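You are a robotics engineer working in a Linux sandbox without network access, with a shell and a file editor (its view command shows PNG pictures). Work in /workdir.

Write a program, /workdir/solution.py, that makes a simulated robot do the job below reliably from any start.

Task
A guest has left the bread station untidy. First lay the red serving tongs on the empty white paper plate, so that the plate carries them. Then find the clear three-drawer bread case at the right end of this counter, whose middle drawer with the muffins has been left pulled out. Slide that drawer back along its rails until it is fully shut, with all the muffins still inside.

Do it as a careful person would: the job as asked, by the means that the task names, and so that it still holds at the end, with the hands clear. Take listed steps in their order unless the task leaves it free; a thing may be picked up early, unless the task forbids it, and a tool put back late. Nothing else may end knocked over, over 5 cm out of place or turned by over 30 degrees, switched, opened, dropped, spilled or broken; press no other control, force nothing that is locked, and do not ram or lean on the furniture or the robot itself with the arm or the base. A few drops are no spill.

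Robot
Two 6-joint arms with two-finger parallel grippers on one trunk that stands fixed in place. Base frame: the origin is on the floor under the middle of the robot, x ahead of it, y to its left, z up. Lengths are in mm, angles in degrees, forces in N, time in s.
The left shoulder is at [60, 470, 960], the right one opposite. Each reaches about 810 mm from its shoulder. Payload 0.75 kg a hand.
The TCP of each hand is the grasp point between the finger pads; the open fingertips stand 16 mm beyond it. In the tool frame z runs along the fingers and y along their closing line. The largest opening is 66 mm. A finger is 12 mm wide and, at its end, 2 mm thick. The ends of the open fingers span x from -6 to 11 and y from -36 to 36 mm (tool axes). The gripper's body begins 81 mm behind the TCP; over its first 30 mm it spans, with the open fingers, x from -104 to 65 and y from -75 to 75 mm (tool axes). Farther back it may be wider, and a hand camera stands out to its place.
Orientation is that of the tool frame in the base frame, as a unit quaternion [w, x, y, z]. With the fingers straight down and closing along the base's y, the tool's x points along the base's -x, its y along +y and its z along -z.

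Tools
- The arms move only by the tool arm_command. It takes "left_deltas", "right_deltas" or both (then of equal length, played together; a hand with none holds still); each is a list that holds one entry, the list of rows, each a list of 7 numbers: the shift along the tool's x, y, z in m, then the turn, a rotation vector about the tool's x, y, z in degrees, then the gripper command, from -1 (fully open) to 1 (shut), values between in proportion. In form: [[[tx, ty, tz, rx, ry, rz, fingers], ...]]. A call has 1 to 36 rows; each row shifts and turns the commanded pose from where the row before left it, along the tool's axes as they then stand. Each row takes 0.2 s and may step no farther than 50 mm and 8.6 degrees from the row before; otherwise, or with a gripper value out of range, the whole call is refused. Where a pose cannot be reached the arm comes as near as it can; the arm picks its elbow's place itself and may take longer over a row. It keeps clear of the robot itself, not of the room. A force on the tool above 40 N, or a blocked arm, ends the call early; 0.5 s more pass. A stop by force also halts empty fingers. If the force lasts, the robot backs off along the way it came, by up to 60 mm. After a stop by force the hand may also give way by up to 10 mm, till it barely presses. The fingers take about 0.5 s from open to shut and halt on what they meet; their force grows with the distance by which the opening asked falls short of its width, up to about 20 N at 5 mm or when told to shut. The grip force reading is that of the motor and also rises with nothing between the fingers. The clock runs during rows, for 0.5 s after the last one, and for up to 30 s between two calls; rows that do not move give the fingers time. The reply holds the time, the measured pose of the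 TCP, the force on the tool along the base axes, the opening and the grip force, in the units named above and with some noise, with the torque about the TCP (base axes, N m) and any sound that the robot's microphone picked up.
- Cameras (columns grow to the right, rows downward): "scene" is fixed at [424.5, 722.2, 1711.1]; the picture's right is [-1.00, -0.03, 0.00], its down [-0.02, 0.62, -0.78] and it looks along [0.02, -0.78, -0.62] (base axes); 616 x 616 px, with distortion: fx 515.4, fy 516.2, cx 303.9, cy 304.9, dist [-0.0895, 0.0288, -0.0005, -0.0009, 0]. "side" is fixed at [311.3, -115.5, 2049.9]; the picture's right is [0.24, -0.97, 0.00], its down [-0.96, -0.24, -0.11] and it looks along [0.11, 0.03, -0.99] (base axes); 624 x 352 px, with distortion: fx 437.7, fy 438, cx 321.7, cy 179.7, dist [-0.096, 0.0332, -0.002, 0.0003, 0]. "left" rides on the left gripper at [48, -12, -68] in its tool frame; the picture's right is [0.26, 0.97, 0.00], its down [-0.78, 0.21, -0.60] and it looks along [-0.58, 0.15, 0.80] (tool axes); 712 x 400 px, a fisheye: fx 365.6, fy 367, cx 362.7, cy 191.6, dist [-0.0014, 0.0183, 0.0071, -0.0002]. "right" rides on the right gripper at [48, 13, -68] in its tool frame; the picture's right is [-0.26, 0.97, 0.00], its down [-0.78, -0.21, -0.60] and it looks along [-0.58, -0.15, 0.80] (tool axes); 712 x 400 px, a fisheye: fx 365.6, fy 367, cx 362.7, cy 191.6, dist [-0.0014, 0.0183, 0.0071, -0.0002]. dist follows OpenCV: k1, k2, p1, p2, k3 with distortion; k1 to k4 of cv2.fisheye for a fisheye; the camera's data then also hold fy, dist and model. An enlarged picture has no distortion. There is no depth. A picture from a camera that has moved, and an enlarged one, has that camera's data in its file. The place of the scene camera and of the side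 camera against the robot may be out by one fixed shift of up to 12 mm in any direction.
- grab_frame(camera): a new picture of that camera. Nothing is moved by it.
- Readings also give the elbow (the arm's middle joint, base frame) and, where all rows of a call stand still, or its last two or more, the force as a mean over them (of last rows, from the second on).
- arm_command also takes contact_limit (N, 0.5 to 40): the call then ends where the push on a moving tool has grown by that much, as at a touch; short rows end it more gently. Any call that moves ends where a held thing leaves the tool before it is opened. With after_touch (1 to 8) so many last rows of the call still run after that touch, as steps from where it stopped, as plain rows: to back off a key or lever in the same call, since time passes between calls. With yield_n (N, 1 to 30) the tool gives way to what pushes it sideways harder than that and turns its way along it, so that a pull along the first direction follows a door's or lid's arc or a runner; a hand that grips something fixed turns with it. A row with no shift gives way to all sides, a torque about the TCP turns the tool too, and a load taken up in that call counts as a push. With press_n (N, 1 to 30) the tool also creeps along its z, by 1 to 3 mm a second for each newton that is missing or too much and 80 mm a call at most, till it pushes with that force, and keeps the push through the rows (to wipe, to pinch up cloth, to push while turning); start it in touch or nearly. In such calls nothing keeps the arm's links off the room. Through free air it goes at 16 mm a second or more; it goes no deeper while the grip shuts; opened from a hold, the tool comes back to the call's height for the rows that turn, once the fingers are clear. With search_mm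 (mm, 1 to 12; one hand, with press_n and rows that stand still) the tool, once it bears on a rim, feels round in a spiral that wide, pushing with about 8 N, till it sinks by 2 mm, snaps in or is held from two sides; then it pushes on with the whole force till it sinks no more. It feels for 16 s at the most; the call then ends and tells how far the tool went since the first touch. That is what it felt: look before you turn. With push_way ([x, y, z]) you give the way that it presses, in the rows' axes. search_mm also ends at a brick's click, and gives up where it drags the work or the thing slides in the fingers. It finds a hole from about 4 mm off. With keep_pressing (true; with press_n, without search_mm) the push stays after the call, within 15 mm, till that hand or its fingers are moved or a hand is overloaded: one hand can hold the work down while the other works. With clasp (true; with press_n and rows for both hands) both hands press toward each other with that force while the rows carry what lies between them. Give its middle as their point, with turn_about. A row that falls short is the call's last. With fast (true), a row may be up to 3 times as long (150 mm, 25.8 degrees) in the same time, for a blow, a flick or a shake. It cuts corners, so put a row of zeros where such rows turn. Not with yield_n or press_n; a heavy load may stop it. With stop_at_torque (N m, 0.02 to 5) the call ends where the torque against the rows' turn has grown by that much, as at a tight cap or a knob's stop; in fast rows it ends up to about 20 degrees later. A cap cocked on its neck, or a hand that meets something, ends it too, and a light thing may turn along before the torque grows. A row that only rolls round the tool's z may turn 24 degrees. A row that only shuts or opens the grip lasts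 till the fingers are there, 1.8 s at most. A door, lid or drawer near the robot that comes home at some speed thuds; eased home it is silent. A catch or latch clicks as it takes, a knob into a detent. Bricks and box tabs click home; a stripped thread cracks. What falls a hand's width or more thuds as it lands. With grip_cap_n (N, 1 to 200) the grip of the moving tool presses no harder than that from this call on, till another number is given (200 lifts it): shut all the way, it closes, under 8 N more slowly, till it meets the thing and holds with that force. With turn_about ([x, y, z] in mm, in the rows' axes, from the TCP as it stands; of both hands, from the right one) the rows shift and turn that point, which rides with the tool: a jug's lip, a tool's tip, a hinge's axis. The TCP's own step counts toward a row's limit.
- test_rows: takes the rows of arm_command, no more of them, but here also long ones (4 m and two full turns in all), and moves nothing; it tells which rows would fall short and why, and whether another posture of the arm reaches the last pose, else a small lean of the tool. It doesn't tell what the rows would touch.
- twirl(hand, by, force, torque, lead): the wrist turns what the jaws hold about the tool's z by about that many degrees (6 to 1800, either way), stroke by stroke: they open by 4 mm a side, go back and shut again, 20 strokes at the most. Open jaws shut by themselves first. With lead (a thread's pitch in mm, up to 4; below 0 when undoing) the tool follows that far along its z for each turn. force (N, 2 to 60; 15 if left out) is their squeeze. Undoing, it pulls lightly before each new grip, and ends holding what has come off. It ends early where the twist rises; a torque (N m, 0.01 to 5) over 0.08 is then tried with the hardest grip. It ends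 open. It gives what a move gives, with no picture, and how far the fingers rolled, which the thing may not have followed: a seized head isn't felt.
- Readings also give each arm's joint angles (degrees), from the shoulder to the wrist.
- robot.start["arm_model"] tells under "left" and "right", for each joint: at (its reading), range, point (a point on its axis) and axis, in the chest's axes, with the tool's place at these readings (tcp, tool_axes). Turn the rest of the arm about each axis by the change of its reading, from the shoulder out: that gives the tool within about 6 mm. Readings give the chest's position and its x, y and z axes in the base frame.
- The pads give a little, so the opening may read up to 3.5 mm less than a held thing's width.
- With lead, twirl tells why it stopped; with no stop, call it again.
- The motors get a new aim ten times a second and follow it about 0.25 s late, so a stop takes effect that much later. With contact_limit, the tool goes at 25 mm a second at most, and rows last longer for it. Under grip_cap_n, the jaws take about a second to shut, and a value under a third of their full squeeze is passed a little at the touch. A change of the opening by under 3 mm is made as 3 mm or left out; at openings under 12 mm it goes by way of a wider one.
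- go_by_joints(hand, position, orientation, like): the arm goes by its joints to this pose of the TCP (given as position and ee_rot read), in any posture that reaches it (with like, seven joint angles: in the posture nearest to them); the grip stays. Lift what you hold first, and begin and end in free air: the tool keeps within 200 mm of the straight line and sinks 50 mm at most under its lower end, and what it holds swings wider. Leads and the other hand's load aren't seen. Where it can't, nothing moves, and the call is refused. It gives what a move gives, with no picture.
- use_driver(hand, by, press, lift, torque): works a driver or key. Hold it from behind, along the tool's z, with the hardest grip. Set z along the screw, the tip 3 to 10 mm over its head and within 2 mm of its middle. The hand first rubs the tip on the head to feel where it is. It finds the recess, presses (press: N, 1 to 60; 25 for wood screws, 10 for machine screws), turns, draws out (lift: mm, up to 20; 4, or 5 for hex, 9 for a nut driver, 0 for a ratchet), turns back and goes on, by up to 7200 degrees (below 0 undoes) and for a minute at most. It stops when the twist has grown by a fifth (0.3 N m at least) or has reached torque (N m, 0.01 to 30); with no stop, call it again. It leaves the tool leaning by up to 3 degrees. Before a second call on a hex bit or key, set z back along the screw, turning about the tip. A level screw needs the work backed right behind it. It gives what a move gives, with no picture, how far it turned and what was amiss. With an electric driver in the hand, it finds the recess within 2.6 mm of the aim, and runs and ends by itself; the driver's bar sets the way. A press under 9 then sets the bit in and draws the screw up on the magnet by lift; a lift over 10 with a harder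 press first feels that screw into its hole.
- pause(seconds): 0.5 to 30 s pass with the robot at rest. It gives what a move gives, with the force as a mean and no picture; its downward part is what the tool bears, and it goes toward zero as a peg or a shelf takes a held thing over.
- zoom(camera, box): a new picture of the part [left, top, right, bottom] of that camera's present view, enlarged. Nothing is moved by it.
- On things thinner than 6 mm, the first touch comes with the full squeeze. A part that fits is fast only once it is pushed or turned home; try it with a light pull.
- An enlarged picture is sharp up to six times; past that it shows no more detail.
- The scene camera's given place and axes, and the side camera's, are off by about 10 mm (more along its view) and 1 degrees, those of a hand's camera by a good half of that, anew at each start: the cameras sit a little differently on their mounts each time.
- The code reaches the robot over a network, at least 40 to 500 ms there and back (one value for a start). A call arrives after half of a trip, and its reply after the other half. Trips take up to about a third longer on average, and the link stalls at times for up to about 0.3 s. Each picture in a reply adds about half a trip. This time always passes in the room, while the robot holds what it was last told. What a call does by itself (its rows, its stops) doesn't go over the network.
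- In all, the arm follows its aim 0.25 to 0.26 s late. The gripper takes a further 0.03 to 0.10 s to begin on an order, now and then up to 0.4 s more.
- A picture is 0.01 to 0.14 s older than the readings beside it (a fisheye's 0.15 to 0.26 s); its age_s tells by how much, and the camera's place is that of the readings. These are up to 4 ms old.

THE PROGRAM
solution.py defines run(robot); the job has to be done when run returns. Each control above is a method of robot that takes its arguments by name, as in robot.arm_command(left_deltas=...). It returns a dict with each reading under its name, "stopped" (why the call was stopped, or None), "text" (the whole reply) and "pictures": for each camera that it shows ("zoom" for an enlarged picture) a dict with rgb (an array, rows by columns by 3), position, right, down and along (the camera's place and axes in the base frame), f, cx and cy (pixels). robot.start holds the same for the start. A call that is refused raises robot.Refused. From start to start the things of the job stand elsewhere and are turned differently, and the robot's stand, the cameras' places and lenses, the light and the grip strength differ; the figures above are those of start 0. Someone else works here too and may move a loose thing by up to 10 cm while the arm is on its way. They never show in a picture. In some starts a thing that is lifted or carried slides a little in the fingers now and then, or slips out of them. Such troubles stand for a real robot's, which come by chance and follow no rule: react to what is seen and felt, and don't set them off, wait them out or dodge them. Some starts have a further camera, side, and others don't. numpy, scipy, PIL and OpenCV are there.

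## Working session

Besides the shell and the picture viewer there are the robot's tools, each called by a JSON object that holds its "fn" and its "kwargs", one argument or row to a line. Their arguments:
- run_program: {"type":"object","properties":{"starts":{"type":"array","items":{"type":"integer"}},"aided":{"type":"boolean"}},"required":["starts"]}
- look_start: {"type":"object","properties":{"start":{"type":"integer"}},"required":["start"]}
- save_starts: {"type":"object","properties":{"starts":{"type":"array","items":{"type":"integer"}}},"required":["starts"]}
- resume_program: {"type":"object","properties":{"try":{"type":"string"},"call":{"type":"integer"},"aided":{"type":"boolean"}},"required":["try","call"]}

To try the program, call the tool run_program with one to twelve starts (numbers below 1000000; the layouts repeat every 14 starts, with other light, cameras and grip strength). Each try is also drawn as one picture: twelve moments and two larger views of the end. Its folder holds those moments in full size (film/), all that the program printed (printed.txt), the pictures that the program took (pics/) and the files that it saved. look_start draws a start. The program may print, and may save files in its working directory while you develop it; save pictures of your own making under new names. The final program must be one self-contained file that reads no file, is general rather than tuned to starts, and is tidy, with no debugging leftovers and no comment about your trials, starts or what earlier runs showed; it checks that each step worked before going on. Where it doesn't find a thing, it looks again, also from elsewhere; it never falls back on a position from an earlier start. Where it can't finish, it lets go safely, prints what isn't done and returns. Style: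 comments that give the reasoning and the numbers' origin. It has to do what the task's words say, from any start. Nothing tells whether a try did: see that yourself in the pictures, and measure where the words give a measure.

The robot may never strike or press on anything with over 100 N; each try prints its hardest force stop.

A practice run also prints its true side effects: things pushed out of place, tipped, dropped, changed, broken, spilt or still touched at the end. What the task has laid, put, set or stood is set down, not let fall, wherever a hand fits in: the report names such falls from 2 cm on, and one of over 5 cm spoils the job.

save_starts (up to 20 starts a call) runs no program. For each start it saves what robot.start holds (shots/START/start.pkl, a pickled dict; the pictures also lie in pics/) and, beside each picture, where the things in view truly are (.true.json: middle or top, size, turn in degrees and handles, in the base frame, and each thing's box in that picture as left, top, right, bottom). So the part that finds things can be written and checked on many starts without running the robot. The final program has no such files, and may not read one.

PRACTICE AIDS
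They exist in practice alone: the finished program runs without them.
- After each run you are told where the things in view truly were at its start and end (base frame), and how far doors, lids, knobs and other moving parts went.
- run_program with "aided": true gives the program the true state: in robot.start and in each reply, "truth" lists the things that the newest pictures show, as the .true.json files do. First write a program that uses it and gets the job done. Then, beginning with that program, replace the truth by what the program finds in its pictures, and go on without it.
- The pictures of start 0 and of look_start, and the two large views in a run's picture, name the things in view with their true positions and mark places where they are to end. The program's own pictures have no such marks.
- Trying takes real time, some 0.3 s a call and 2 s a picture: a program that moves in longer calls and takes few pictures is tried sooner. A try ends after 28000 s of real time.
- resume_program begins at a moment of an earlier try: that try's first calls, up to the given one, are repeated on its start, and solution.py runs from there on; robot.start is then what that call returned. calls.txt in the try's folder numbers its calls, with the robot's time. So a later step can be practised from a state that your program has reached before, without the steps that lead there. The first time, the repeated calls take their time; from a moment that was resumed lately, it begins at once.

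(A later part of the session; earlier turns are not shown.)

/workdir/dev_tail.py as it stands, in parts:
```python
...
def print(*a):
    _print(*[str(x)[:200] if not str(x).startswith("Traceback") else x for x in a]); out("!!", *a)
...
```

{"fn": "run_program", "kwargs": {
  "starts": [1001,187,178,175,97,104,113,194],
  "aided": true
}}

```text
start 1001: the program ran to its end; ended at 385 s after 170 calls; force stops 2, the hardest at 40 N; side effects: none; picture: runs/024_start1001/film.png
truly, at the start (base frame, mm): roll tongs middle [512.0, -4.0, 880.0], turned 174.0 degrees; paper plate middle [492.0, -200.0, 873.0], turned -95.0 degrees; muffin drawer middle [553.0, -556.0, 1096.0], slid to 150.0 (shut 0.0, open 230.0); muffin middle [508.0, -506.0, 1104.0], turned 172.0 degrees; muffin middle [515.0, -415.0, 1104.0], turned 129.0 degrees; muffin middle [501.0, -597.0, 1104.0], turned 8.0 degrees; muffin middle [493.0, -691.0, 1104.0], turned -17.0 degrees; muffin middle [595.0, -515.0, 1104.0], turned 68.0 degrees; muffin middle [603.0, -422.0, 1104.0], turned 43.0 degrees; muffin middle [589.0, -605.0, 1104.0], turned 82.0 degrees; muffin middle [580.0, -698.0, 1104.0], turned -119.0 degrees; muffin middle [685.0, -520.0, 1104.0], turned 92.0 degrees; bagel middle [661.0, -566.0, 1273.0]; bagel middle [674.0, -445.0, 1273.0]; muffin middle [691.0, -429.0, 1104.0], turned 156.0 degrees; muffin middle [676.0, -613.0, 1104.0], turned 92.0 degrees
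truly, at the end (base frame, mm): roll tongs middle [481.0, -235.0, 894.0], turned -148.0 degrees; paper plate middle [489.0, -198.0, 873.0], turned -98.0 degrees; muffin drawer middle [702.0, -568.0, 1096.0], slid to -0.0 (shut 0.0, open 230.0)
truly, parts that move: muffin drawer slides from 0 (shut) to 230 (open) mm: 150 at the start, -0 to 150 on the way, -0 at the end; bagel toaster browning dial turns from 0 (shut) to 250 (open) degrees: 100 at the start, 100 to 100 on the way, 100 at the end; bagel toaster cancel button slides from 0 (shut) to 2 (open) mm: -0 at the start, -0 to -0 on the way, -0 at the end; bagel toaster lever slides from 0 (shut) to 76 (open) mm: -0 at the start, -0 to -0 on the way, -0 at the end; bread toaster browning dial turns from 0 (shut) to 250 (open) degrees: 100 at the start, 100 to 100 on the way, 100 at the end; bread toaster lever slides from 0 (shut) to 76 (open) mm: -0 at the start, -0 to -0 on the way, -0 at the end; bagel drawer slides from 0 (shut) to 230 (open) mm: -0 at the start, -0 to -0 on the way, -0 at the end
Trying again: the tongs call for another grip.
Done: the tongs lie on the plate and the drawer is shut.
cpu 56

start 187: the program ran to its end; ended at 187 s after 102 calls; force stops 0; side effects: none; picture: runs/024_start187/film.png
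truly, at the start (base frame, mm): roll tongs middle [487.0, 247.0, 880.0], turned 64.0 degrees; paper plate middle [522.0, -40.0, 873.0], turned -87.0 degrees; muffin drawer middle [628.0, -386.0, 1096.0], slid to 150.0 (shut 0.0, open 230.0); muffin middle [582.0, -433.0, 1104.0], turned 15.0 degrees; muffin middle [585.0, -527.0, 1104.0], turned -10.0 degrees; muffin middle [577.0, -342.0, 1104.0], turned 179.0 degrees; muffin middle [573.0, -251.0, 1104.0], turned 136.0 degrees; muffin middle [670.0, -430.0, 1104.0], turned 89.0 degrees; muffin middle [673.0, -523.0, 1104.0], turned -112.0 degrees; muffin middle [665.0, -339.0, 1104.0], turned 75.0 degrees; muffin middle [661.0, -246.0, 1104.0], turned 50.0 degrees
truly, at the end (base frame, mm): roll tongs middle [487.0, -29.0, 893.0], turned 121.0 degrees; paper plate middle [523.0, -39.0, 873.0], turned -87.0 degrees; muffin drawer middle [778.0, -379.0, 1096.0], slid to -0.0 (shut 0.0, open 230.0)
truly, parts that move: muffin drawer slides from 0 (shut) to 230 (open) mm: 150 at the start, -0 to 150 on the way, -0 at the end; bread toaster browning dial turns from 0 (shut) to 250 (open) degrees: 100 at the start, 100 to 100 on the way, 100 at the end; bagel toaster browning dial turns from 0 (shut) to 250 (open) degrees: 100 at the start, 100 to 100 on the way, 100 at the end; bagel toaster lever slides from 0 (shut) to 76 (open) mm: -0 at the start, -0 to -0 on the way, -0 at the end; bread toaster lever slides from 0 (shut) to 76 (open) mm: -0 at the start, -0 to -0 on the way, -0 at the end; bagel toaster cancel button slides from 0 (shut) to 2 (open) mm: -0 at the start, -0 to -0 on the way, -0 at the end; bagel drawer slides from 0 (shut) to 230 (open) mm: -0 at the start, -0 to -0 on the way, -0 at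 the end
Done: the tongs lie on the plate and the drawer is shut.
cpu 12

start 178: the program ran to its end; ended at 196 s after 110 calls; force stops 0; side effects: none; picture: runs/024_start178/film.png
truly, at the start (base frame, mm): roll tongs middle [503.0, 183.0, 880.0], turned 132.0 degrees; paper plate middle [491.0, -73.0, 873.0], turned -96.0 degrees; muffin drawer middle [546.0, -430.0, 1096.0], slid to 150.0 (shut 0.0, open 230.0); muffin middle [494.0, -470.0, 1104.0], turned 6.0 degrees; muffin middle [483.0, -563.0, 1104.0], turned -18.0 degrees; muffin middle [502.0, -379.0, 1104.0], turned 171.0 degrees; muffin middle [511.0, -289.0, 1104.0], turned 128.0 degrees; muffin middle [581.0, -480.0, 1104.0], turned 81.0 degrees; muffin middle [571.0, -572.0, 1104.0], turned -120.0 degrees; muffin middle [590.0, -389.0, 1104.0], turned 67.0 degrees; muffin middle [599.0, -297.0, 1104.0], turned 42.0 degrees; muffin middle [669.0, -489.0, 1104.0], turned 91.0 degrees; bagel middle [644.0, -560.0, 1273.0]; bagel middle [654.0, -442.0, 1273.0]; muffin middle [660.0, -580.0, 1104.0], turned -91.0 degrees; muffin middle [678.0, -397.0, 1104.0], turned 91.0 degrees
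truly, at the end (base frame, mm): roll tongs middle [469.0, -51.0, 893.0], turned 110.0 degrees; paper plate middle [492.0, -70.0, 873.0], turned -95.0 degrees; muffin drawer middle [695.0, -445.0, 1096.0], slid to -0.0 (shut 0.0, open 230.0)
truly, parts that move: muffin drawer slides from 0 (shut) to 230 (open) mm: 150 at the start, -0 to 150 on the way, -0 at the end; bagel toaster cancel button slides from 0 (shut) to 2 (open) mm: -0 at the start, -0 to -0 on the way, -0 at the end; bagel toaster browning dial turns from 0 (shut) to 250 (open) degrees: 100 at the start, 100 to 100 on the way, 100 at the end; bread toaster browning dial turns from 0 (shut) to 250 (open) degrees: 100 at the start, 100 to 100 on the way, 100 at the end; bagel toaster lever slides from 0 (shut) to 76 (open) mm: -0 at the start, -0 to -0 on the way, -0 at the end; bread toaster lever slides from 0 (shut) to 76 (open) mm: -0 at the start, -0 to -0 on the way, -0 at the end; bread toaster cancel button slides from 0 (shut) to 2 (open) mm: -0 at the start, -0 to -0 on the way, -0 at the end; bagel drawer slides from 0 (shut) to 230 (open) mm: -0 at the start, -0 to -0 on the way, -0 at the end
Done: the tongs lie on the plate and the drawer is shut.
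cpu 15

start 175: the program ran to its end; ended at 246 s after 140 calls; force stops 0; side effects: none; picture: runs/024_start175/film.png
truly, at the start (base frame, mm): roll tongs middle [512.0, -4.0, 880.0], turned 174.0 degrees; paper plate middle [492.0, -200.0, 873.0], turned -95.0 degrees; muffin drawer middle [553.0, -556.0, 1096.0], slid to 150.0 (shut 0.0, open 230.0); muffin middle [508.0, -506.0, 1104.0], turned 172.0 degrees; muffin middle [515.0, -415.0, 1104.0], turned 129.0 degrees; muffin middle [501.0, -597.0, 1104.0], turned 8.0 degrees; muffin middle [493.0, -691.0, 1104.0], turned -17.0 degrees; muffin middle [595.0, -515.0, 1104.0], turned 68.0 degrees; muffin middle [603.0, -422.0, 1104.0], turned 43.0 degrees; muffin middle [589.0, -605.0, 1104.0], turned 82.0 degrees; muffin middle [580.0, -698.0, 1104.0], turned -119.0 degrees; muffin middle [685.0, -520.0, 1104.0], turned 92.0 degrees; bagel middle [661.0, -566.0, 1273.0]; bagel middle [674.0, -445.0, 1273.0]; muffin middle [691.0, -429.0, 1104.0], turned 156.0 degrees; muffin middle [676.0, -613.0, 1104.0], turned 92.0 degrees
truly, at the end (base frame, mm): roll tongs middle [478.0, -219.0, 897.0], turned -159.0 degrees; paper plate middle [492.0, -200.0, 873.0], turned -94.0 degrees; muffin drawer middle [702.0, -568.0, 1096.0], slid to 0.1 (shut 0.0, open 230.0)
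truly, parts that move: muffin drawer slides from 0 (shut) to 230 (open) mm: 150 at the start, 0.1 to 150 on the way, 0.1 at the end; bagel toaster cancel button slides from 0 (shut) to 2 (open) mm: -0 at the start, -0 to -0 on the way, -0 at the end; bagel toaster browning dial turns from 0 (shut) to 250 (open) degrees: 100 at the start, 100 to 100 on the way, 100 at the end; bagel toaster lever slides from 0 (shut) to 76 (open) mm: -0 at the start, -0 to -0 on the way, -0 at the end; bread toaster browning dial turns from 0 (shut) to 250 (open) degrees: 100 at the start, 100 to 100 on the way, 100 at the end; bread toaster cancel button slides from 0 (shut) to 2 (open) mm: -0 at the start, -0 to -0 on the way, -0 at the end; bread toaster lever slides from 0 (shut) to 76 (open) mm: -0 at the start, -0 to -0 on the way, -0 at the end; bread cupboard door turns from 0 (shut) to 100 (open) degrees: 0 at the start, 0 to 0 on the way, 0 at the end
Done: the tongs lie on the plate and the drawer is shut.
cpu 32

start 97: the program ran to its end; ended at 361 s after 165 calls; force stops 0; side effects: plate was pushed out of place; picture: runs/024_start97/film.png
truly, at the start (base frame, mm): roll tongs middle [493.0, 253.0, 880.0], turned -98.0 degrees; paper plate middle [529.0, -19.0, 873.0], turned -90.0 degrees; muffin drawer middle [619.0, -369.0, 1096.0], slid to 150.0 (shut 0.0, open 230.0); muffin middle [570.0, -508.0, 1104.0], turned -12.0 degrees; muffin middle [571.0, -414.0, 1104.0], turned 12.0 degrees; muffin middle [570.0, -323.0, 1104.0], turned 177.0 degrees; muffin middle [658.0, -508.0, 1104.0], turned -115.0 degrees; muffin middle [570.0, -232.0, 1104.0], turned 134.0 degrees; muffin middle [659.0, -415.0, 1104.0], turned 86.0 degrees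; muffin middle [658.0, -324.0, 1104.0], turned 73.0 degrees; muffin middle [658.0, -232.0, 1104.0], turned 48.0 degrees; bagel middle [730.0, -488.0, 1273.0]
truly, at the end (base frame, mm): roll tongs middle [541.0, -90.0, 894.0], turned -62.0 degrees; paper plate middle [529.0, -84.0, 873.0], turned -78.0 degrees; muffin drawer middle [769.0, -369.0, 1096.0], slid to -0.0 (shut 0.0, open 230.0)
truly, parts that move: muffin drawer slides from 0 (shut) to 230 (open) mm: 150 at the start, -0 to 150 on the way, -0 at the end; bread toaster browning dial turns from 0 (shut) to 250 (open) degrees: 100 at the start, 100 to 100 on the way, 100 at the end; bagel toaster cancel button slides from 0 (shut) to 2 (open) mm: -0 at the start, -0 to -0 on the way, -0 at the end; bagel toaster browning dial turns from 0 (shut) to 250 (open) degrees: 100 at the start, 100 to 100 on the way, 100 at the end; bread toaster lever slides from 0 (shut) to 76 (open) mm: -0 at the start, -0 to -0 on the way, -0 at the end; bagel toaster lever slides from 0 (shut) to 76 (open) mm: -0 at the start, -0 to -0 on the way, -0 at the end; bread cupboard door turns from 0 (shut) to 100 (open) degrees: 0 at the start, 0 to 0 on the way, 0 at the end; bagel drawer slides from 0 (shut) to 230 (open) mm: -0 at the start, -0 to -0 on the way, -0 at the end
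Done: the tongs lie on the plate and the drawer is shut.
cpu 37

start 104: the program ran to its end; ended at 215 s after 117 calls; force stops 0; side effects: none; picture: runs/024_start104/film.png
truly, at the start (base frame, mm): roll tongs middle [505.0, 322.0, 880.0], turned 40.0 degrees; paper plate middle [490.0, 22.0, 873.0], turned -84.0 degrees; muffin drawer middle [616.0, -317.0, 1096.0], slid to 150.0 (shut 0.0, open 230.0); muffin middle [582.0, -460.0, 1104.0], turned -6.0 degrees; muffin middle [573.0, -367.0, 1104.0], turned 18.0 degrees; muffin middle [562.0, -276.0, 1104.0], turned -177.0 degrees; muffin middle [669.0, -451.0, 1104.0], turned -109.0 degrees; muffin middle [660.0, -358.0, 1104.0], turned 92.0 degrees; muffin middle [553.0, -186.0, 1104.0], turned 140.0 degrees; muffin middle [650.0, -268.0, 1104.0], turned 79.0 degrees; bread toaster browning dial middle [628.0, 539.0, 903.0], turned to 100.0 degrees (shut 0.0, open 250.0)
truly, at the end (base frame, mm): roll tongs middle [515.0, -6.0, 893.0], turned -69.0 degrees; paper plate middle [494.0, 22.0, 873.0], turned -82.0 degrees; muffin drawer middle [765.0, -301.0, 1096.0], slid to -0.0 (shut 0.0, open 230.0)
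truly, parts that move: muffin drawer slides from 0 (shut) to 230 (open) mm: 150 at the start, -0 to 150 on the way, -0 at the end; bread toaster browning dial turns from 0 (shut) to 250 (open) degrees: 100 at the start, 100 to 100 on the way, 100 at the end; bagel toaster browning dial turns from 0 (shut) to 250 (open) degrees: 100 at the start, 100 to 100 on the way, 100 at the end; bagel toaster lever slides from 0 (shut) to 76 (open) mm: -0 at the start, -0 to -0 on the way, -0 at the end; bread toaster lever slides from 0 (shut) to 76 (open) mm: -0 at the start, -0 to -0 on the way, -0 at the end; bread toaster cancel button slides from 0 (shut) to 2 (open) mm: -0 at the start, -0 to -0 on the way, -0 at the end; bagel drawer slides from 0 (shut) to 230 (open) mm: -0 at the start, -0 to -0 on the way, -0 at the end
Done: the tongs lie on the plate and the drawer is shut.
cpu 21

start 113: the program ran to its end; ended at 203 s after 100 calls; force stops 0; side effects: none; picture: runs/024_start113/film.png
truly, at the start (base frame, mm): roll tongs middle [520.0, 225.0, 880.0], turned 24.0 degrees; paper plate middle [498.0, 19.0, 873.0], turned -86.0 degrees; muffin drawer middle [609.0, -325.0, 1096.0], slid to 150.0 (shut 0.0, open 230.0); muffin middle [569.0, -467.0, 1104.0], turned -9.0 degrees; muffin middle [564.0, -373.0, 1104.0], turned 16.0 degrees; muffin middle [557.0, -282.0, 1104.0], turned -180.0 degrees; muffin middle [657.0, -461.0, 1104.0], turned -111.0 degrees; muffin middle [652.0, -368.0, 1104.0], turned 90.0 degrees; muffin middle [552.0, -191.0, 1104.0], turned 137.0 degrees; muffin middle [646.0, -278.0, 1104.0], turned 76.0 degrees; bread toaster browning dial middle [658.0, 529.0, 903.0], turned to 100.0 degrees (shut 0.0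, open 250.0); bagel middle [727.0, -437.0, 1273.0]; muffin middle [640.0, -185.0, 1104.0], turned 51.0 degrees; muffin middle [746.0, -455.0, 1104.0], turned -82.0 degrees
truly, at the end (base frame, mm): roll tongs middle [523.0, -6.0, 893.0], turned -71.0 degrees; paper plate middle [498.0, 19.0, 873.0], turned -86.0 degrees; muffin drawer middle [758.0, -316.0, 1096.0], slid to 0.8 (shut 0.0, open 230.0)
truly, parts that move: muffin drawer slides from 0 (shut) to 230 (open) mm: 150 at the start, -0 to 150 on the way, 0.8 at the end; bread toaster browning dial turns from 0 (shut) to 250 (open) degrees: 100 at the start, 100 to 100 on the way, 100 at the end; bagel toaster browning dial turns from 0 (shut) to 250 (open) degrees: 100 at the start, 100 to 100 on the way, 100 at the end; bagel toaster cancel button slides from 0 (shut) to 2 (open) mm: -0 at the start, -0 to -0 on the way, -0 at the end; bagel toaster lever slides from 0 (shut) to 76 (open) mm: -0 at the start, -0 to -0 on the way, -0 at the end; bread cupboard door turns from 0 (shut) to 100 (open) degrees: 0 at the start, 0 to 0 on the way, 0 at the end; bagel drawer slides from 0 (shut) to 230 (open) mm: -0 at the start, -0 to -0 on the way, -0 at the end
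Done: the tongs lie on the plate and the drawer is shut.
cpu 13

start 194: the program ran to its end; ended at 210 s after 119 calls; force stops 0; side effects: none; picture: runs/024_start194/film.png
truly, at the start (base frame, mm): roll tongs middle [519.0, 250.0, 880.0], turned -26.0 degrees; paper plate middle [506.0, 7.0, 873.0], turned -83.0 degrees; muffin drawer middle [638.0, -329.0, 1096.0], slid to 150.0 (shut 0.0, open 230.0); muffin middle [606.0, -473.0, 1104.0], turned -5.0 degrees; muffin middle [596.0, -380.0, 1104.0], turned 19.0 degrees; muffin middle [583.0, -290.0, 1104.0], turned -176.0 degrees; muffin middle [572.0, -199.0, 1104.0], turned 141.0 degrees; muffin middle [693.0, -462.0, 1104.0], turned -108.0 degrees; muffin middle [683.0, -370.0, 1104.0], turned 93.0 degrees; muffin middle [671.0, -280.0, 1104.0], turned 80.0 degrees; bread toaster browning dial middle [635.0, 527.0, 903.0], turned to 100.0 degrees (shut 0.0, open 250.0); bread toaster cancel button middle [632.0, 587.0, 903.0], slid to -0.0 (shut 0.0, open 2.0)
truly, at the end (base frame, mm): roll tongs middle [521.0, -5.0, 897.0], turned -69.0 degrees; paper plate middle [510.0, 7.0, 873.0], turned -81.0 degrees; muffin drawer middle [787.0, -311.0, 1096.0], slid to -0.0 (shut 0.0, open 230.0)
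truly, parts that move: muffin drawer slides from 0 (shut) to 230 (open) mm: 150 at the start, -0 to 150 on the way, -0 at the end; bread toaster browning dial turns from 0 (shut) to 250 (open) degrees: 100 at the start, 100 to 100 on the way, 100 at the end; bread toaster cancel button slides from 0 (shut) to 2 (open) mm: -0 at the start, -0 to -0 on the way, -0 at the end; bagel toaster cancel button slides from 0 (shut) to 2 (open) mm: -0 at the start, -0 to -0 on the way, -0 at the end; bagel toaster browning dial turns from 0 (shut) to 250 (open) degrees: 100 at the start, 100 to 100 on the way, 100 at the end; bagel toaster lever slides from 0 (shut) to 76 (open) mm: -0 at the start, -0 to -0 on the way, -0 at the end; bread toaster lever slides from 0 (shut) to 76 (open) mm: -0 at the start, -0 to -0 on the way, -0 at the end; bagel drawer slides from 0 (shut) to 230 (open) mm: -0 at the start, -0 to -0 on the way, -0 at the end
Done: the tongs lie on the plate and the drawer is shut.
cpu 12
```

```bash
cd /workdir && cp solution_017.py solution.py && sed -n 1,125p runs/024_start97/trace.txt | cut -c1-260
```

```text
  1 t6 l 26 [  59.8  788.4 1154.2] F [ 2. -2.  4.] w 66.0 T[483, 286, 880] y-98 t0 f865 P[529, -19, 873] D150.0 
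  2 t12 r 26 [  60.5 -151.9 1154.5] F [ 0. -8. -7.] w 66.0  
  3 pic scene 
## best 0.59 0.77 [512. -16.] 0.0
  4 pic scene 
## best 0.55 0.97 [398. -17.] 0.5
  5 pic scene 
## best 0.22 0.40 [682. -80.] 0.5
  6 pic scene 
## best 0.40 0.76 [ 556. -370.] 0.5
  7 pic scene 
## best 0.65 0.85 [512. -18.] 0.0
  8 pic scene 
## tongs 0.95 0.92 [461.8 273.6 879.3] -97.26 off 284.03
  9 t26 l 29 [ 294.5  414.2 1154.3] F [ -3.   2. -10.] w 66.0  
 10 t30 l 17 [472.5 371.4 999.2] F [-18.  -2.  -4.] w 66.0  
 11 pic left 
## hand 0 0.99 0.74 [490.3 273.1 885.7] -96.46 [ 1.8 -1.2  0. ] (0.79 [-1.9 -2.2 -3.5])
 12 pic scene 
## best 0.65 0.83 [512. -18.] 0.0
## tie scene (0.94 0.93 -0.77 [28.9  2.9  1.5]) [0. 0. 0.]
## plan [left plate=1 cost 1.55 margin 16 short 17 start [492. 290. 891. -96.  37.] end [532.  10. 899. -70.]] [left plate=1 cost 1.55 margin 16 short 17 start [492. 290. 891. -96.  37.] end [532.  10. 899. -70.]]
 13 t37 l 5 [ 504.1  387.1 1006.4] F [-19.  -3.  -5.] w 66.0  
 14 pic left 
## hand 0 0.99 0.70 [490.8 269.4 877.5] -97.02 [ 3.9 -7.   0.2] (0.79 [-1.9 -2.2 -3.5])
 15 t40 l 9 [501.2 330.  956.8] F [3. 1. 8.] w 66.0 T[507, 336, 880] y-93 t0 f865 
 16 t42 l 3 [497.9 326.9 952.1] F [0. 1. 5.] w 66.0  
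 17 pic left 
## hand 1 0.98 0.54 [511.1 321.  886.1] -91.12 [ 3.3  2.1 -0.1] (0.79 [-1.9 -2.2 -3.5])
 18 t44 l 8 [496.1 342.  988.9] F [-0. -1. -9.] w 66.0  
 19 pic scene 
## best 0.65 0.83 [542. -16.] 0.0
## tie scene (0.94 0.94 -1.69 [-3.3  0.2  0.7]) [28.9  2.9  0. ]
## plan [left plate=1 cost 1.53 margin 17 short 17 start [511. 338. 891. -91.  37.] end [529.  10. 899. -70.]] [left plate=1 cost 1.53 margin 17 short 17 start [511. 338. 891. -91.  37.] end [529.  10. 899. -70.]]
 20 t50 l 11 [ 512.5  438.2 1025.3] F [-20.  -5.  -6.] w 66.0  
 21 t52 l 4 [ 514.2  439.  1010.2] F [3. 2. 7.] w 66.0  
 22 pic left 
## hand 0 0.98 0.71 [516.7 321.3 882.5] -91.89 [ 5.1 -0.7  0. ] (0.79 [-1.9 -2.2 -3.5])
 23 t55 l 9 [520.  379.4 957.1] F [1. 2. 5.] w 66.0  
 24 pic left 
## hand 1 0.99 0.74 [513.8 326.  879.3] -90.27 [ 2.6 16.4 -0.4] (0.79 [-1.9 -2.2 -3.5])
 25 t58 l 7 [513.8 343.7 923. ] F [4. 1. 7.] w 66.0  
 26 pic left 
## hand 2 0.99 0.65 [511.1 323.7 884.1] -91.26 [ 4.1  1.1 -0. ] (0.79 [-1.9 -2.2 -3.5])
 27 t60 l 5 [512.5 339.6 901.6] F [5. 1. 6.] w 66.0  
 28 t61 l 2 [512.1 338.8 898.8] F [-0.  1.  5.] w 66.0  
 29 t62 l 2 [511.7 338.5 893.6] F [1. 1. 6.] w 66.0  
 30 t64 l 2 [510.9 338.8 889.5] F [-4.  1.  4.] w 66.0  
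@@ bottom pose [510.9 338.8 889.5 -89.9  37.   -2. ] lead [-2.6 -0.5 -3.7  0.6  0.2 -0.7] w 66.0
 31 t66 l 4 [511.1 339.  889. ] F [3. 0. 4.] w 11.7 T[495, 339, 881] y-99 t3 f863 
@@ gripped pose [511.1 339.  889.  -89.6  37.   -2.2] lead [-2.8 -0.7 -3.2  0.3  0.3 -0.6] w 11.7
 32 t69 l 11 [508.6 338.8 930.8] F [  4.  -1. -10.] w 11.7 T[494, 338, 922] y-100 t5 f895 
@@ lifted pose [508.6 338.8 930.8 -91.4  37.1  -0.2] lead [ 0.8 -0.5 20.2 -1.8  0.1  3.4] w 11.7
 33 pic scene T[494, 338, 923] y-100 t5 f895
## best 0.65 0.84 [538. -16.] 0.0
## tie scene (0.91 0.68 -1.05 [-2.4 -5.2  0.3]) [25.6  3.1  0. ]
## carry [left plate=1 cost 1.58 margin 14 short 15 start [509. 339. 889. -91.  37.] end [527.   3. 899. -70.]]
 34 t72 l 6 [511.2 302.  933.3] F [16. -0. -5.] w 11.7 T[496, 301, 924] y-98 t5 f894 
 35 t74 l 6 [510.4 260.7 933.9] F [-6.  4. -6.] w 11.7 T[496, 260, 925] y-95 t5 f895 
 36 t76 l 6 [516.1 221.1 942.8] F [-17.   6.  -1.] w 11.7 T[502, 219, 933] y-93 t4 f905 
 37 t78 l 6 [516.5 177.7 930.2] F [-17.   9.  -2.] w 11.7 T[502, 176, 920] y-90 t5 f891 
 38 t80 l 6 [520.3 134.1 931.1] F [-18.  10.  -0.] w 11.7 T[506, 133, 920] y-88 t9 f880 
 39 t82 l 6 [522.2  90.8 929.6] F [-18.  12.   0.] w 11.7 T[508, 89, 918] y-85 t8 f879 
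 40 t84 l 6 [525.7  46.5 931.2] F [-19.  16.  -3.] w 11.7 T[513, 44, 919] y-81 t8 f880 P[531, -22, 874] 
 41 t86 l 6 [528.6   2.4 931.2] F [-22.  19.  -4.] w 11.7 T[516, 0, 919] y-79 t8 f880 P[536, -65, 875] 
@@ carried pose [528.6   2.4 931.2 -70.5  37.1   0.4] lead [-0.5 -4.9  4.7  0.5  0.8 -0.3] w 11.7
 42 pic left P[536, -65, 874]
 43 pic scene 
## best 0.65 0.55 [542. -66.] 0.0
## tie scene (0.71 0.66 -3.29 [-3.6 -0.5  0.1]) [23.2 -2.1  0. ]
## carry [left plate=1 cost 1.62 margin 14 short 15 start [529.   2. 889. -70.  37.] end [527.   3. 899. -70.]]
 44 t89 l 5 [530.8  -0.2 923.5] F [ 6. -4.  7.] w 11.7 T[518, -2, 911] y-79 t7 f876 P[536, -71, 883] 
 45 t90 l 2 [529.7   1.1 915.9] F [-22.  19.  -3.] w 11.7 T[517, -1, 904] y-79 t4 f878 P[536, -71, 880] 
 46 t91 l 2 [529.8   0.9 913.4] F [-10.  10.   2.] w 11.7 T[517, 0, 901] y-79 t3 f878 P[536, -71, 878] 
 47 t93 l 2 [529.2   0.5 908.2] F [-18.  15.   0.] w 11.7 T[516, -1, 896] y-78 t1 f879 P[535, -73, 876] 
 48 t94 l 2 [529.    0.7 906.5] F [-8.  8.  3.] w 11.7 T[516, -1, 894] y-78 t0 f879 P[535, -72, 875] 
 49 t95 l 2 [529.1   0.7 903.9] F [-18.  14.   1.] w 11.7 T[516, 0, 892] y-79 t1 f874 P[535, -73, 873] 
 50 t96 l 2 [529.    0.5 903.7] F [-7.  7.  7.] w 11.7 T[516, 0, 891] y-79 t1 f874 
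 51 t98 l 2 [529.1   0.4 903.5] F [-2.  4.  9.] w 11.7  
 52 t99 l 2 [529.1   0.3 903.4] F [ 6. -3.  8.] w 11.7 T[516, -1, 891] y-79 t1 f874 
@@ down pose [529.1   0.3 903.4 -69.9  36.3  -0.2] lead [-2.2 -1.8 -2.2  0.6  0.1 -0.8] w 11.7
 53 t101 l 4 [529.   -0.2 902.4] F [ 8. -6.  7.] w 23.7 T[521, 0, 892] y-76 t2 f874 
 54 t103 l 4 [528.9   0.  901.9] F [0. 0. 4.] w 35.2 T[526, 1, 892] y-74 t2 f873 P[537, -78, 873] 
 55 t104 l 4 [528.4   0.2 901. ] F [ 6. -5.  6.] w 66.0 T[528, 1, 892] y-73 t4 f875 P[538, -78, 873] 
@@ opened pose [528.4   0.2 901.  -69.6  36.2  -0.5] lead [-1.5 -1.7  0.2  0.3  0.2 -0.5] w 66.0
 56 t107 l 10 [522.7   7.  925.7] F [ 1. -2. -8.] w 66.0  
 57 t109 l 4 [526.6   6.5 941.7] F [-1.  1. -8.] w 66.0  
 58 t114 l 21 [ 267.5  296.5 1148.8] F [ 2. -1. -9.] w 66.0  
 59 t122 l 35 [  62.7  791.9 1153.1] F [  1. -10.  -8.] w 66.0  
 60 pic scene 
## best 0.65 0.63 [544. -78.] 0.0
## best 0.59 0.51 [544. -78.] 0.0
 61 t131 l 36 [ 258.7  301.2 1156.5] F [ -7.   8. -12.] w 66.0  
 62 t132 l 3 [ 247.5  263.7 1155.8] F [-6.  7. -8.] w 66.0  
 63 t135 l 6 [ 235.6  276.3 1255.5] F [ -2.   5. -11.] w 66.0  
 64 pic left 
 65 t137 l 6 [ 247.2  261.8 1158.4] F [ 3. -4.  9.] w 66.0  
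 66 t145 l 36 [  99.9  786.9 1153. ] F [0. 1. 1.] w 66.0  
 67 t147 l 3 [  61.2  790.3 1153. ] F [  1. -14. -12.] w 66.0  
## best 0.65 0.88 [ 536. -112.] 0.0
 68 pic scene 
## tongs 0.88 1.00 [541.3  -6.4 880.2] -72.81 off 97.78
 69 t162 l 35 [ 265.   306.  1156.1] F [ -8.   7. -12.] w 66.0  
 70 t167 l 17 [ 495.9  113.7 1011.6] F [-16.  10.  -3.] w 66.0  
 71 pic left 
## hand 0 0.94 0.79 [544.7 -27.6 859.4] -71.53 [ 1.   3.9 -0. ] (0.79 [-1.9 -2.2 -3.5])
 72 pic scene 
## tie scene (0.88 1.00 -1.16 [ -0.6 -33.4   0. ]) [23.2 -2.1  0. ]
## plan [left plate=1 cost 5.64 margin -2 short 34 start [534.   5. 864. -72.  37.] end [504. -57. 899. -60.]] [left plate=1 cost 5.64 margin -2 short 34 start [534.   5. 864. -72.  37.] end [504. -57. 899. -60.]]
 73 t180 l 11 [524.1  47.2 934.3] F [-18.  15.   0.] w 66.0  
 74 pic left 
## hand 1 0.99 0.74 [534.2  -5.5 885.4] -71.17 [ 4.   4.9 -0.2] (0.79 [-1.9 -2.2 -3.5])
 75 t183 l 4 [522.7  27.1 928. ] F [-16.  14.   1.] w 66.0  
 76 pic left 
## hand 2 0.98 0.74 [534.   -5.1 890.4] -69.93 [ 6.5  5.6 -0.3] (0.79 [-1.9 -2.2 -3.5])
 77 t185 l 5 [525.8  24.3 915.5] F [ 4. -2.  7.] w 66.0  
 78 t186 l 2 [524.9  24.9 908.2] F [-15.  11.   0.] w 66.0  
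 79 t188 l 2 [524.7  24.9 905.8] F [-17.  13.   2.] w 66.0 P[538, -78, 874] 
 80 t189 l 2 [525.5  24.1 905.6] F [ 5. -1.  8.] w 66.0 P[538, -78, 873] 
 81 t190 l 2 [524.4  23.1 901.9] F [-12.   8.   3.] w 66.0 T[527, 3, 892] y-73 t8 f865 P[538, -77, 881] 
 82 t191 l 2 [524.2  23.4 900. ] F [-13.  10.   5.] w 66.0 T[525, 5, 895] y-74 t10 f864 P[535, -76, 885] 
 83 t193 l 2 [524.4  23.7 897.5] F [-11.   9.   6.] w 66.0 T[522, 8, 900] y-75 t13 f864 P[532, -74, 891] 
 84 t194 l 2 [524.5  24.1 895.1] F [-4.  3.  7.] w 66.0 T[521, 12, 906] y-76 t16 f864 P[530, -72, 898] 
 85 t195 l 2 [524.1  24.1 895.4] F [-9.  7.  6.] w 66.0 T[520, 12, 905] y-76 t15 f864 P[529, -73, 897] 
@@ bottom pose [524.1  24.1 895.4 -69.5  36.5  -0.8] lead [-2.5 -1.3 -5.9  0.4 -0.2 -0.4] w 66.0
```

```bash
cd /workdir && tail -19 runs/024_start113/trace.txt | head -13 | cut -c1-160; echo; tail -17 runs/024_start175/trace.txt | head -8 | cut -c1-160; echo; grep -n "stopped\|## plan\|## carry\|## tongs\|!!" runs/024_start1001/trace.txt | cut -c1-300
```

```text
 88 t175 r 2 [ 618.4 -334.4 1141. ] F [-16.  -5.  -6.] w 0.0 D10.8 
 89 t177 r 2 [ 622.5 -334.  1140.4] F [-7. -2.  2.] w 0.0 D6.8 
 90 t178 r 2 [ 624.7 -333.7 1139.3] F [-16.  -3.  -3.] w 0.0 D4.5 
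 91 t179 r 2 [ 628.1 -333.4 1139.4] F [-17.  -6.  -8.] w 0.0 D1.2 
 92 t181 r 2 [ 629.7 -333.6 1139.4] F [-26.  -8.  -8.] w 0.0 D-0.0 ['heard: click']
## pushed 4.84 True
 93 t185 r 17 [ 609.6 -335.1 1127.7] F [17.  5.  5.] w 0.0 D0.0 
 94 t190 r 19 [ 410.9 -345.1 1150. ] F [12.  4.  4.] w 0.0 D0.8 
 95 t193 r 12 [ 299.2 -468.3 1156.8] F [-10.   2. -11.] w 0.0  
 96 t195 r 4 [ 299.2 -468.5 1156.8] F [-7. -0. -8.] w 65.6  
 97 t201 r 26 [  60.7 -149.4 1155. ] F [ 1. -2.  2.] w 65.6  
 98 pic scene 
## best 0.40 0.24 [ 774. -312.] -0.2

130 t224 r 2 [ 575.5 -536.9 1140.4] F [-15.   2.  -4.] w 0.0 D3.4 
131 t225 r 2 [ 578.8 -536.8 1141.8] F [-18.   2.  -8.] w 0.0 D0.3 ['heard: click']
132 t226 r 2 [ 578.9 -536.8 1141.8] F [-17.   3.  -4.] w 0.0 D0.2 
## pushed 4.00 True
133 t230 r 16 [ 560.3 -536.2 1132.8] F [16. -2.  6.] w 0.0 D0.1 
134 t234 r 19 [ 355.5 -522.4 1152.4] F [10. -0.  7.] w 0.0  
135 t236 r 10 [ 299.3 -469.4 1158. ] F [ -9.  -2. -14.] w 0.0  
136 t239 r 4 [ 299.3 -469.4 1158.1] F [-1. -0. -1.] w 65.9  

22:## tongs 0.97 1.00 [541.9 -21.1 880.1] 175.51 off 236.71
30:## plan [right plate=1 cost 3.15 margin 2 short 17 start [514.  16. 887.  12.  37.] end [ 475. -216.  899.   20.]] [right plate=1 cost 3.15 margin 2 short 17 start [514.  16. 887.  12.  37.] end [ 475. -216.  899.   20.]]
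41:## plan [right plate=1 cost 128.36 margin -48 short 34 start [546.  85. 886.  36.  37.] end [ 479. -221.  899.   30.]] [left plate=0 cost 3.63 margin 5 short 0 start [576. 100. 886.   8.  37.] end [479.   8. 885.  -0.]]
42:!! Trying again: the tongs call for another grip.
48:## tongs 0.98 1.00 [576.2  99.8 880.1] -152.27 off 326.33
57:## plan [left plate=0 cost 3.04 margin 6 short 0 start [569. 104. 871.  20.  37.] end [471.  -9. 885.   0.]] [left plate=0 cost 3.04 margin 6 short 0 start [569. 104. 871.  20.  37.] end [471.  -9. 885.   0.]]
85:## carry [left plate=0 cost 3.97 margin -1 short -2 start [574. 102. 880.  21.  37.] end [479.  52. 885.  15.]]
86: 54 t157 l 5 [567.4 100.6 930.9] F [-25.  26.  -6.] w 11.9 T[574, 107, 931] y-170 t2 f912 ['stopped in row 4 (left hand): the force on the tool passed its limit at 40 N (the readings are from after the stop); the commanded pose is now the measured one']
87: 55 t160 l 11 [563.9  98.3 931.6] F [-14.  13.  -4.] w 11.9 T[570, 104, 931] y-171 t2 f912 ['stopped in row 9 (left hand): the force on the tool passed its limit at 40 N (the readings are from after the stop); the commanded pose is now the measured one']
98:## carry [left plate=0 cost 2.45 margin 27 short -2 start [479.  52. 881.  15.  37.] end [481.  54. 885.  15.]]
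122:## tongs 0.97 1.00 [475.9  59.8 880.1] -173.17 off 270.55
130:## plan [right plate=1 cost 1.95 margin 12 short 0 start [476.  48. 880.  24.  37.] end [ 495. -205.  899.   30.]] [right plate=1 cost 1.95 margin 12 short 0 start [476.  48. 880.  24.  37.] end [ 495. -205.  899.   30.]]
153:## carry [right plate=1 cost 1.45 margin 9 short -1 start [484.  48. 882.  24.  37.] end [ 500. -203.  899.   30.]]
165:## carry [right plate=1 cost 1.11 margin 10 short -1 start [ 501. -202.  884.   30.   37.] end [ 496. -202.  899.   30.]]
189:## tongs 0.96 1.00 [ 494.5 -230.3  880. ] -147.79 off 18.28
236:## tongs 0.97 1.00 [ 494.6 -230.3  880.1] -147.83 off 18.33
237:!! Done: the tongs lie on the plate and the drawer is shut.
```

```bash
cd /workdir && cat > t32.py <<'EOF'
import re,glob,sys
import numpy as np
for f in sorted(sum([glob.glob(a+'*/trace.txt') for a in sys.argv[1:]],[])):
    on=False; seq=[]; short=None
    for l in open(f):
        if l.startswith('@@ bottom'): on=True; seq=[]; short=None; hd=float(l.split('[')[1].split()[3]); tl=float(l.split('[')[1].split()[4])
        m=re.search(r'## carry .* short (\S+)',l)
        if m and short is None: short=m.group(1)
        m=re.search(r' [lr] \d+ \[ *(\S+) +(\S+) +(\S+) *\] F.*T\[(\S+), (\S+), (\d+)\] y(\S+) t(\d+) f(\d+)',l)
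        if m and on: seq.append(list(map(float,m.groups())))
        if on and (l.startswith('@@ carried') or 'let go on' in l):
            on=False; s=np.array(seq)
            ahead='blades' if abs((s[0,6]-hd+180)%360-180)<90 else 'hinge '
            print(f.split('/')[1].replace('start','').ljust(8),ahead,'tilt %.0f short'%tl,str(short).rjust(3),'t',''.join('%x'%min(int(t),15) for t in s[:,7]).ljust(15),'dz %.0f>%.0f'%(s[1,5]-s[1,2],s[-1,5]-s[-1,2]),'z %.0f..%.0f'%(s[1:,5].min(),s[1:,5].max()),'foot last5 %.0f'%s[-5:,8].min())
EOF
python3 t32.py runs/008 runs/009 runs/015 runs/016 runs/024; sed -n 126,175p runs/024_start97/trace.txt | cut -c1-200
```

```text
008_10   hinge  tilt 38 short  30 t 02221111        dz -6>-7 z 921..936 foot last5 904
008_11   hinge  tilt 20 short  -1 t 321210011       dz -1>-2 z 927..935 foot last5 911
008_12   blades tilt 38 short  -7 t 67667777666     dz -6>-7 z 922..940 foot last5 901
008_13   blades tilt 37 short  -1 t 1411111122      dz -7>-10 z 918..932 foot last5 899
008_2    hinge  tilt 38 short  29 t 0113456544      dz -14>-12 z 911..937 foot last5 892
008_5    hinge  tilt 37 short  -1 t 12210134434     dz 4>-1 z 922..948 foot last5 907
008_6    blades tilt 32 short  -2 t 1122223223222   dz -6>-3 z 925..934 foot last5 907
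008_7    hinge  tilt 37 short  15 t 153232          dz 3>2 z 925..937 foot last5 904
008_7    hinge  tilt 38 short  -2 t 253322221       dz -5>-9 z 907..930 foot last5 905
008_8    hinge  tilt 33 short  -5 t 44443434444     dz -2>-6 z 921..939 foot last5 904
008_9    blades tilt 27 short  -7 t 2222111112      dz -5>-7 z 922..932 foot last5 905
009_14   hinge  tilt 32 short  -0 t 22223344555     dz 0>0 z 916..930 foot last5 900
009_16   hinge  tilt 35 short  22 t 0023356544      dz -11>-9 z 905..937 foot last5 897
009_19   hinge  tilt 38 short  -0 t 0111102334      dz 3>-0 z 913..933 foot last5 895
009_21   hinge  tilt 36 short  15 t 432222222       dz -7>-9 z 902..924 foot last5 901
009_7    hinge  tilt 36 short  15 t 333222222       dz -3>-5 z 899..923 foot last5 901
015_20   blades tilt 32 short  -1 t 0233333344343   dz -8>-7 z 919..930 foot last5 896
015_33   hinge  tilt 32 short  17 t 0121011234      dz 4>-0 z 913..930 foot last5 895
015_45   blades tilt 31 short  -3 t 23510010012     dz -8>-9 z 911..931 foot last5 890
015_49   hinge  tilt 36 short  15 t 233222221       dz -5>-7 z 897..921 foot last5 899
015_60   blades tilt 32 short  -1 t 4222212221      dz -7>-8 z 917..927 foot last5 897
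015_70   hinge  tilt 31 short  16 t 22223445556     dz 0>-1 z 918..934 foot last5 897
015_77   hinge  tilt 36 short  19 t 22221111        dz -4>-6 z 898..924 foot last5 903
015_86   hinge  tilt 36 short  18 t 0023345543      dz -11>-11 z 905..942 foot last5 896
015_89   hinge  tilt 37 short  -2 t 11120101233     dz 4>0 z 915..930 foot last5 897
015_97   blades tilt 37 short  -1 t 3111144444      dz -9>-11 z 914..928 foot last5 888
016_27   blades tilt 37 short  -3 t 33112           dz -8>-9 z 915..926 foot last5 863
016_27   blades tilt 36 short  -3 t 333324333       dz -10>-11 z 918..945 foot last5 904
016_28   hinge  tilt 31 short  -1 t 23234456666     dz -1>-4 z 918..938 foot last5 895
016_28   hinge  tilt 36 short  23 t 6788a99         dz 1>4 z 926..954 foot last5 902
016_30   hinge  tilt 36 short  32 t 10134465        dz -12>-10 z 910..945 foot last5 900
016_30   hinge  tilt 36 short  33 t 556785          dz -8>-8 z 919..963 foot last5 890
016_31   blades tilt 30 short  -3 t 246333          dz -8>-8 z 919..935 foot last5 898
016_31   blades tilt 36 short  -3 t 11342222        dz -8>-8 z 919..940 foot last5 904
016_35   hinge  tilt 36 short  15 t 34456           dz -9>-12 z 898..922 foot last5 863
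016_35   hinge  tilt 31 short  -1 t 23211111        dz -5>-8 z 908..929 foot last5 904
016_47   hinge  tilt 38 short  -0 t 02221013        dz 4>2 z 920..930 foot last5 903
016_47   hinge  tilt 36 short  17 t 4445644         dz 0>-1 z 919..955 foot last5 904
024_1001 hinge  tilt 36 short  -2 t 4432223223      dz -0>-1 z 908..944 foot last5 905
024_1001 hinge  tilt 36 short  -1 t 334433333       dz -7>-10 z 900..923 foot last5 895
024_104  blades tilt 36 short   0 t 0233333333322   dz -8>-5 z 923..932 foot last5 905
024_113  blades tilt 32 short  14 t 135555432333    dz -10>-6 z 917..932 foot last5 899
024_175  hinge  tilt 36 short   0 t 5644544         dz 2>3 z 904..934 foot last5 902
024_175  hinge  tilt 36 short  16 t 333322222       dz -6>-11 z 904..922 foot last5 896
024_178  hinge  tilt 36 short  16 t 112245346       dz -8>-11 z 916..939 foot last5 884
024_187  hinge  tilt 38 short  17 t 0221112333      dz 5>1 z 918..931 foot last5 900
024_194  blades tilt 30 short  20 t 5577788777      dz -10>-3 z 924..941 foot last5 901
024_97   blades tilt 37 short  15 t 3555459888      dz -9>-12 z 918..933 foot last5 879
024_97   blades tilt 36 short  30 t dbffeff         dz 7>6 z 926..969 foot last5 881
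 86 t197 l 4 [522.7  23.1 894.3] F [-13.   8.   4.] w 8.7 T[512, 13, 902] y-77 t13 f865 P[533, -75, 900] 
@@ gripped pose [522.7  23.1 894.3 -69.3  36.5  -1. ] lead [-1.1 -0.3 -4.8  0.2 -0.3 -0.2] w 8.7
 87 t200 l 11 [521.2  25.6 919.1] F [  3.  -2. -10.] w 8.7 T[511, 16, 926] y-78 t11 f891 P[532, -83, 873] 
 88 t202 l 5 [524.5  23.1 937. ] F [ 20. -14.  -4.] w 8.7 T[516, 9, 943] y-81 t16 f882 P[531, -83, 873] 
@@ lifted pose [524.5  23.1 937.  -70.1  37.3   0.5] lead [-1.  -3.2 34.3 -0.9  3.2  1.5] w 8.7
 89 pic scene 
## tie scene (0.78 0.79 -9.13 [-4.6 23.5  0.8]) [ 22.6 -35.5   0. ]
## carry [left plate=1 cost 6.29 margin -5 short 30 start [524.  23. 896. -70.  37.] end [506. -60. 899. -60.]]
 90 t206 l 3 [523.1  22.6 937. ] F [ 3. -3. -9.] w 8.7 T[514, 8, 943] y-81 t16 f882 
 91 t207 l 5 [519.   -3.5 962.8] F [-20.  18.  -6.] w 8.7 T[511, -18, 969] y-77 t14 f914 
 92 t209 l 6 [512.5 -31.6 936.7] F [-23.  23.  -5.] w 8.7 T[507, -46, 943] y-73 t16 f881 
 93 t211 l 5 [505.9 -61.2 935.8] F [-25.  27.  -5.] w 8.7 T[501, -75, 942] y-70 t16 f881 
@@ carried pose [505.9 -61.2 935.8 -60.7  37.    0.6] lead [-0.8 -2.8  7.2  0.8  1.1 -0.5] w 8.7
 94 pic left T[502, -75, 942] y-70 t16 f881
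 95 pic scene 
## tie scene (0.63 0.54 1.99 [-8.1 28.6 -0.5]) [ 22.6 -35.5   0. ]
## carry [left plate=1 cost 6.97 margin -6 short 30 start [506. -61. 895. -61.  37.] end [506. -60. 899. -60.]]
 96 t216 l 6 [506.8 -61.9 918.4] F [ 5. -5.  5.] w 8.7 T[502, -76, 925] y-70 t16 f865 P[532, -84, 889] 
 97 t217 l 2 [507.  -61.7 917.4] F [-13.  14.  -1.] w 8.7 T[502, -76, 924] y-70 t15 f865 
 98 t218 l 2 [506.6 -61.8 916.4] F [-8. 10.  3.] w 8.7 T[502, -76, 923] y-70 t15 f865 
 99 t220 l 2 [507.1 -61.9 913.4] F [-20.  24.  -0.] w 9.0 T[502, -76, 920] y-70 t13 f867 P[532, -83, 887] 
100 t221 l 2 [506.8 -61.7 909.2] F [ 7. -8.  7.] w 8.7 T[502, -75, 917] y-70 t11 f869 P[532, -83, 884] 
101 t222 l 2 [506.5 -61.2 907.2] F [-21.  24.   0.] w 8.7 T[502, -75, 915] y-70 t10 f870 P[532, -82, 883] 
102 t223 l 2 [506.7 -61.  903.2] F [-22.  22.   1.] w 8.7 T[502, -74, 912] y-70 t8 f873 P[532, -83, 880] 
103 t225 l 2 [505.6 -60.1 896. ] F [-1.  1.  4.] w 8.7 T[500, -73, 905] y-69 t4 f879 P[532, -83, 875] 
104 t226 l 2 [505.4 -60.3 894.1] F [-6.  7.  4.] w 8.7 T[500, -73, 903] y-69 t3 f880 P[531, -83, 873] 
105 t227 l 2 [505.4 -60.4 893.9] F [-22.  25.   3.] w 8.7  
106 t228 l 2 [505.4 -60.4 894. ] F [-17.  18.   3.] w 8.7  
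@@ down pose [505.4 -60.4 894.  -60.3  35.2  -0. ] lead [-1.8 -1.9 -1.   0.7  0.5 -0.5] w 8.7
107 t230 l 4 [506.3 -59.8 894.3] F [-20.  23.   0.] w 23.7 T[508, -71, 903] y-65 t3 f880 
108 t232 l 4 [508.3 -60.7 893.9] F [ 19. -19.  10.] w 36.8 T[514, -68, 893] y-62 t2 f875 P[531, -84, 873] 
109 t235 l 4 [509.5 -59.7 894.9] F [ 1. -2. -0.] w 65.8 T[513, -69, 893] y-62 t2 f875 P[530, -85, 873] 
@@ opened pose [509.5 -59.7 894.9 -59.2  36.1  -0.6] lead [-5.9 -2.6 -1.9 -0.4 -0.4 -0. ] w 65.8
110 t238 l 10 [500.5 -51.7 917.7] F [ 7. -8. -6.] w 65.8 P[529, -84, 873] 
111 t239 l 5 [503.7 -55.5 933.9] F [ 17. -20.  -2.] w 65.8  
112 t244 l 21 [ 252.1  260.5 1148.6] F [ 3. -5. -4.] w 65.8  
113 t252 l 36 [  98.9  788.2 1154.3] F [2. 8. 8.] w 65.8  
114 t254 l 3 [  62.6  791.3 1153.6] F [ 1. -8. -4.] w 65.8  
115 pic scene 
## best 0.65 0.57 [ 534. -118.] 0.0
## best 0.59 0.49 [ 534. -116.] 0.0
116 t263 l 36 [ 257.1  301.4 1158. ] F [ -8.   8. -12.] w 65.8  
117 t264 l 3 [ 246.   265.4 1158.6] F [ -8.   9. -12.] w 65.8  
118 t266 l 6 [ 233.6  277.1 1257.5] F [ -4.   7. -15.] w 65.8  
119 pic left 
120 t269 l 6 [ 247.3  263.5 1161.5] F [ 0. -3.  8.] w 65.8  
121 t277 l 36 [ 100.   787.2 1153.7] F [ 2.  9. 11.] w 65.8  
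122 t279 l 3 [  61.8  790.8 1153.5] F [  1. -12.  -9.] w 65.8  
## best 0.65 0.87 [ 526. -120.] 0.0
123 pic scene 
```

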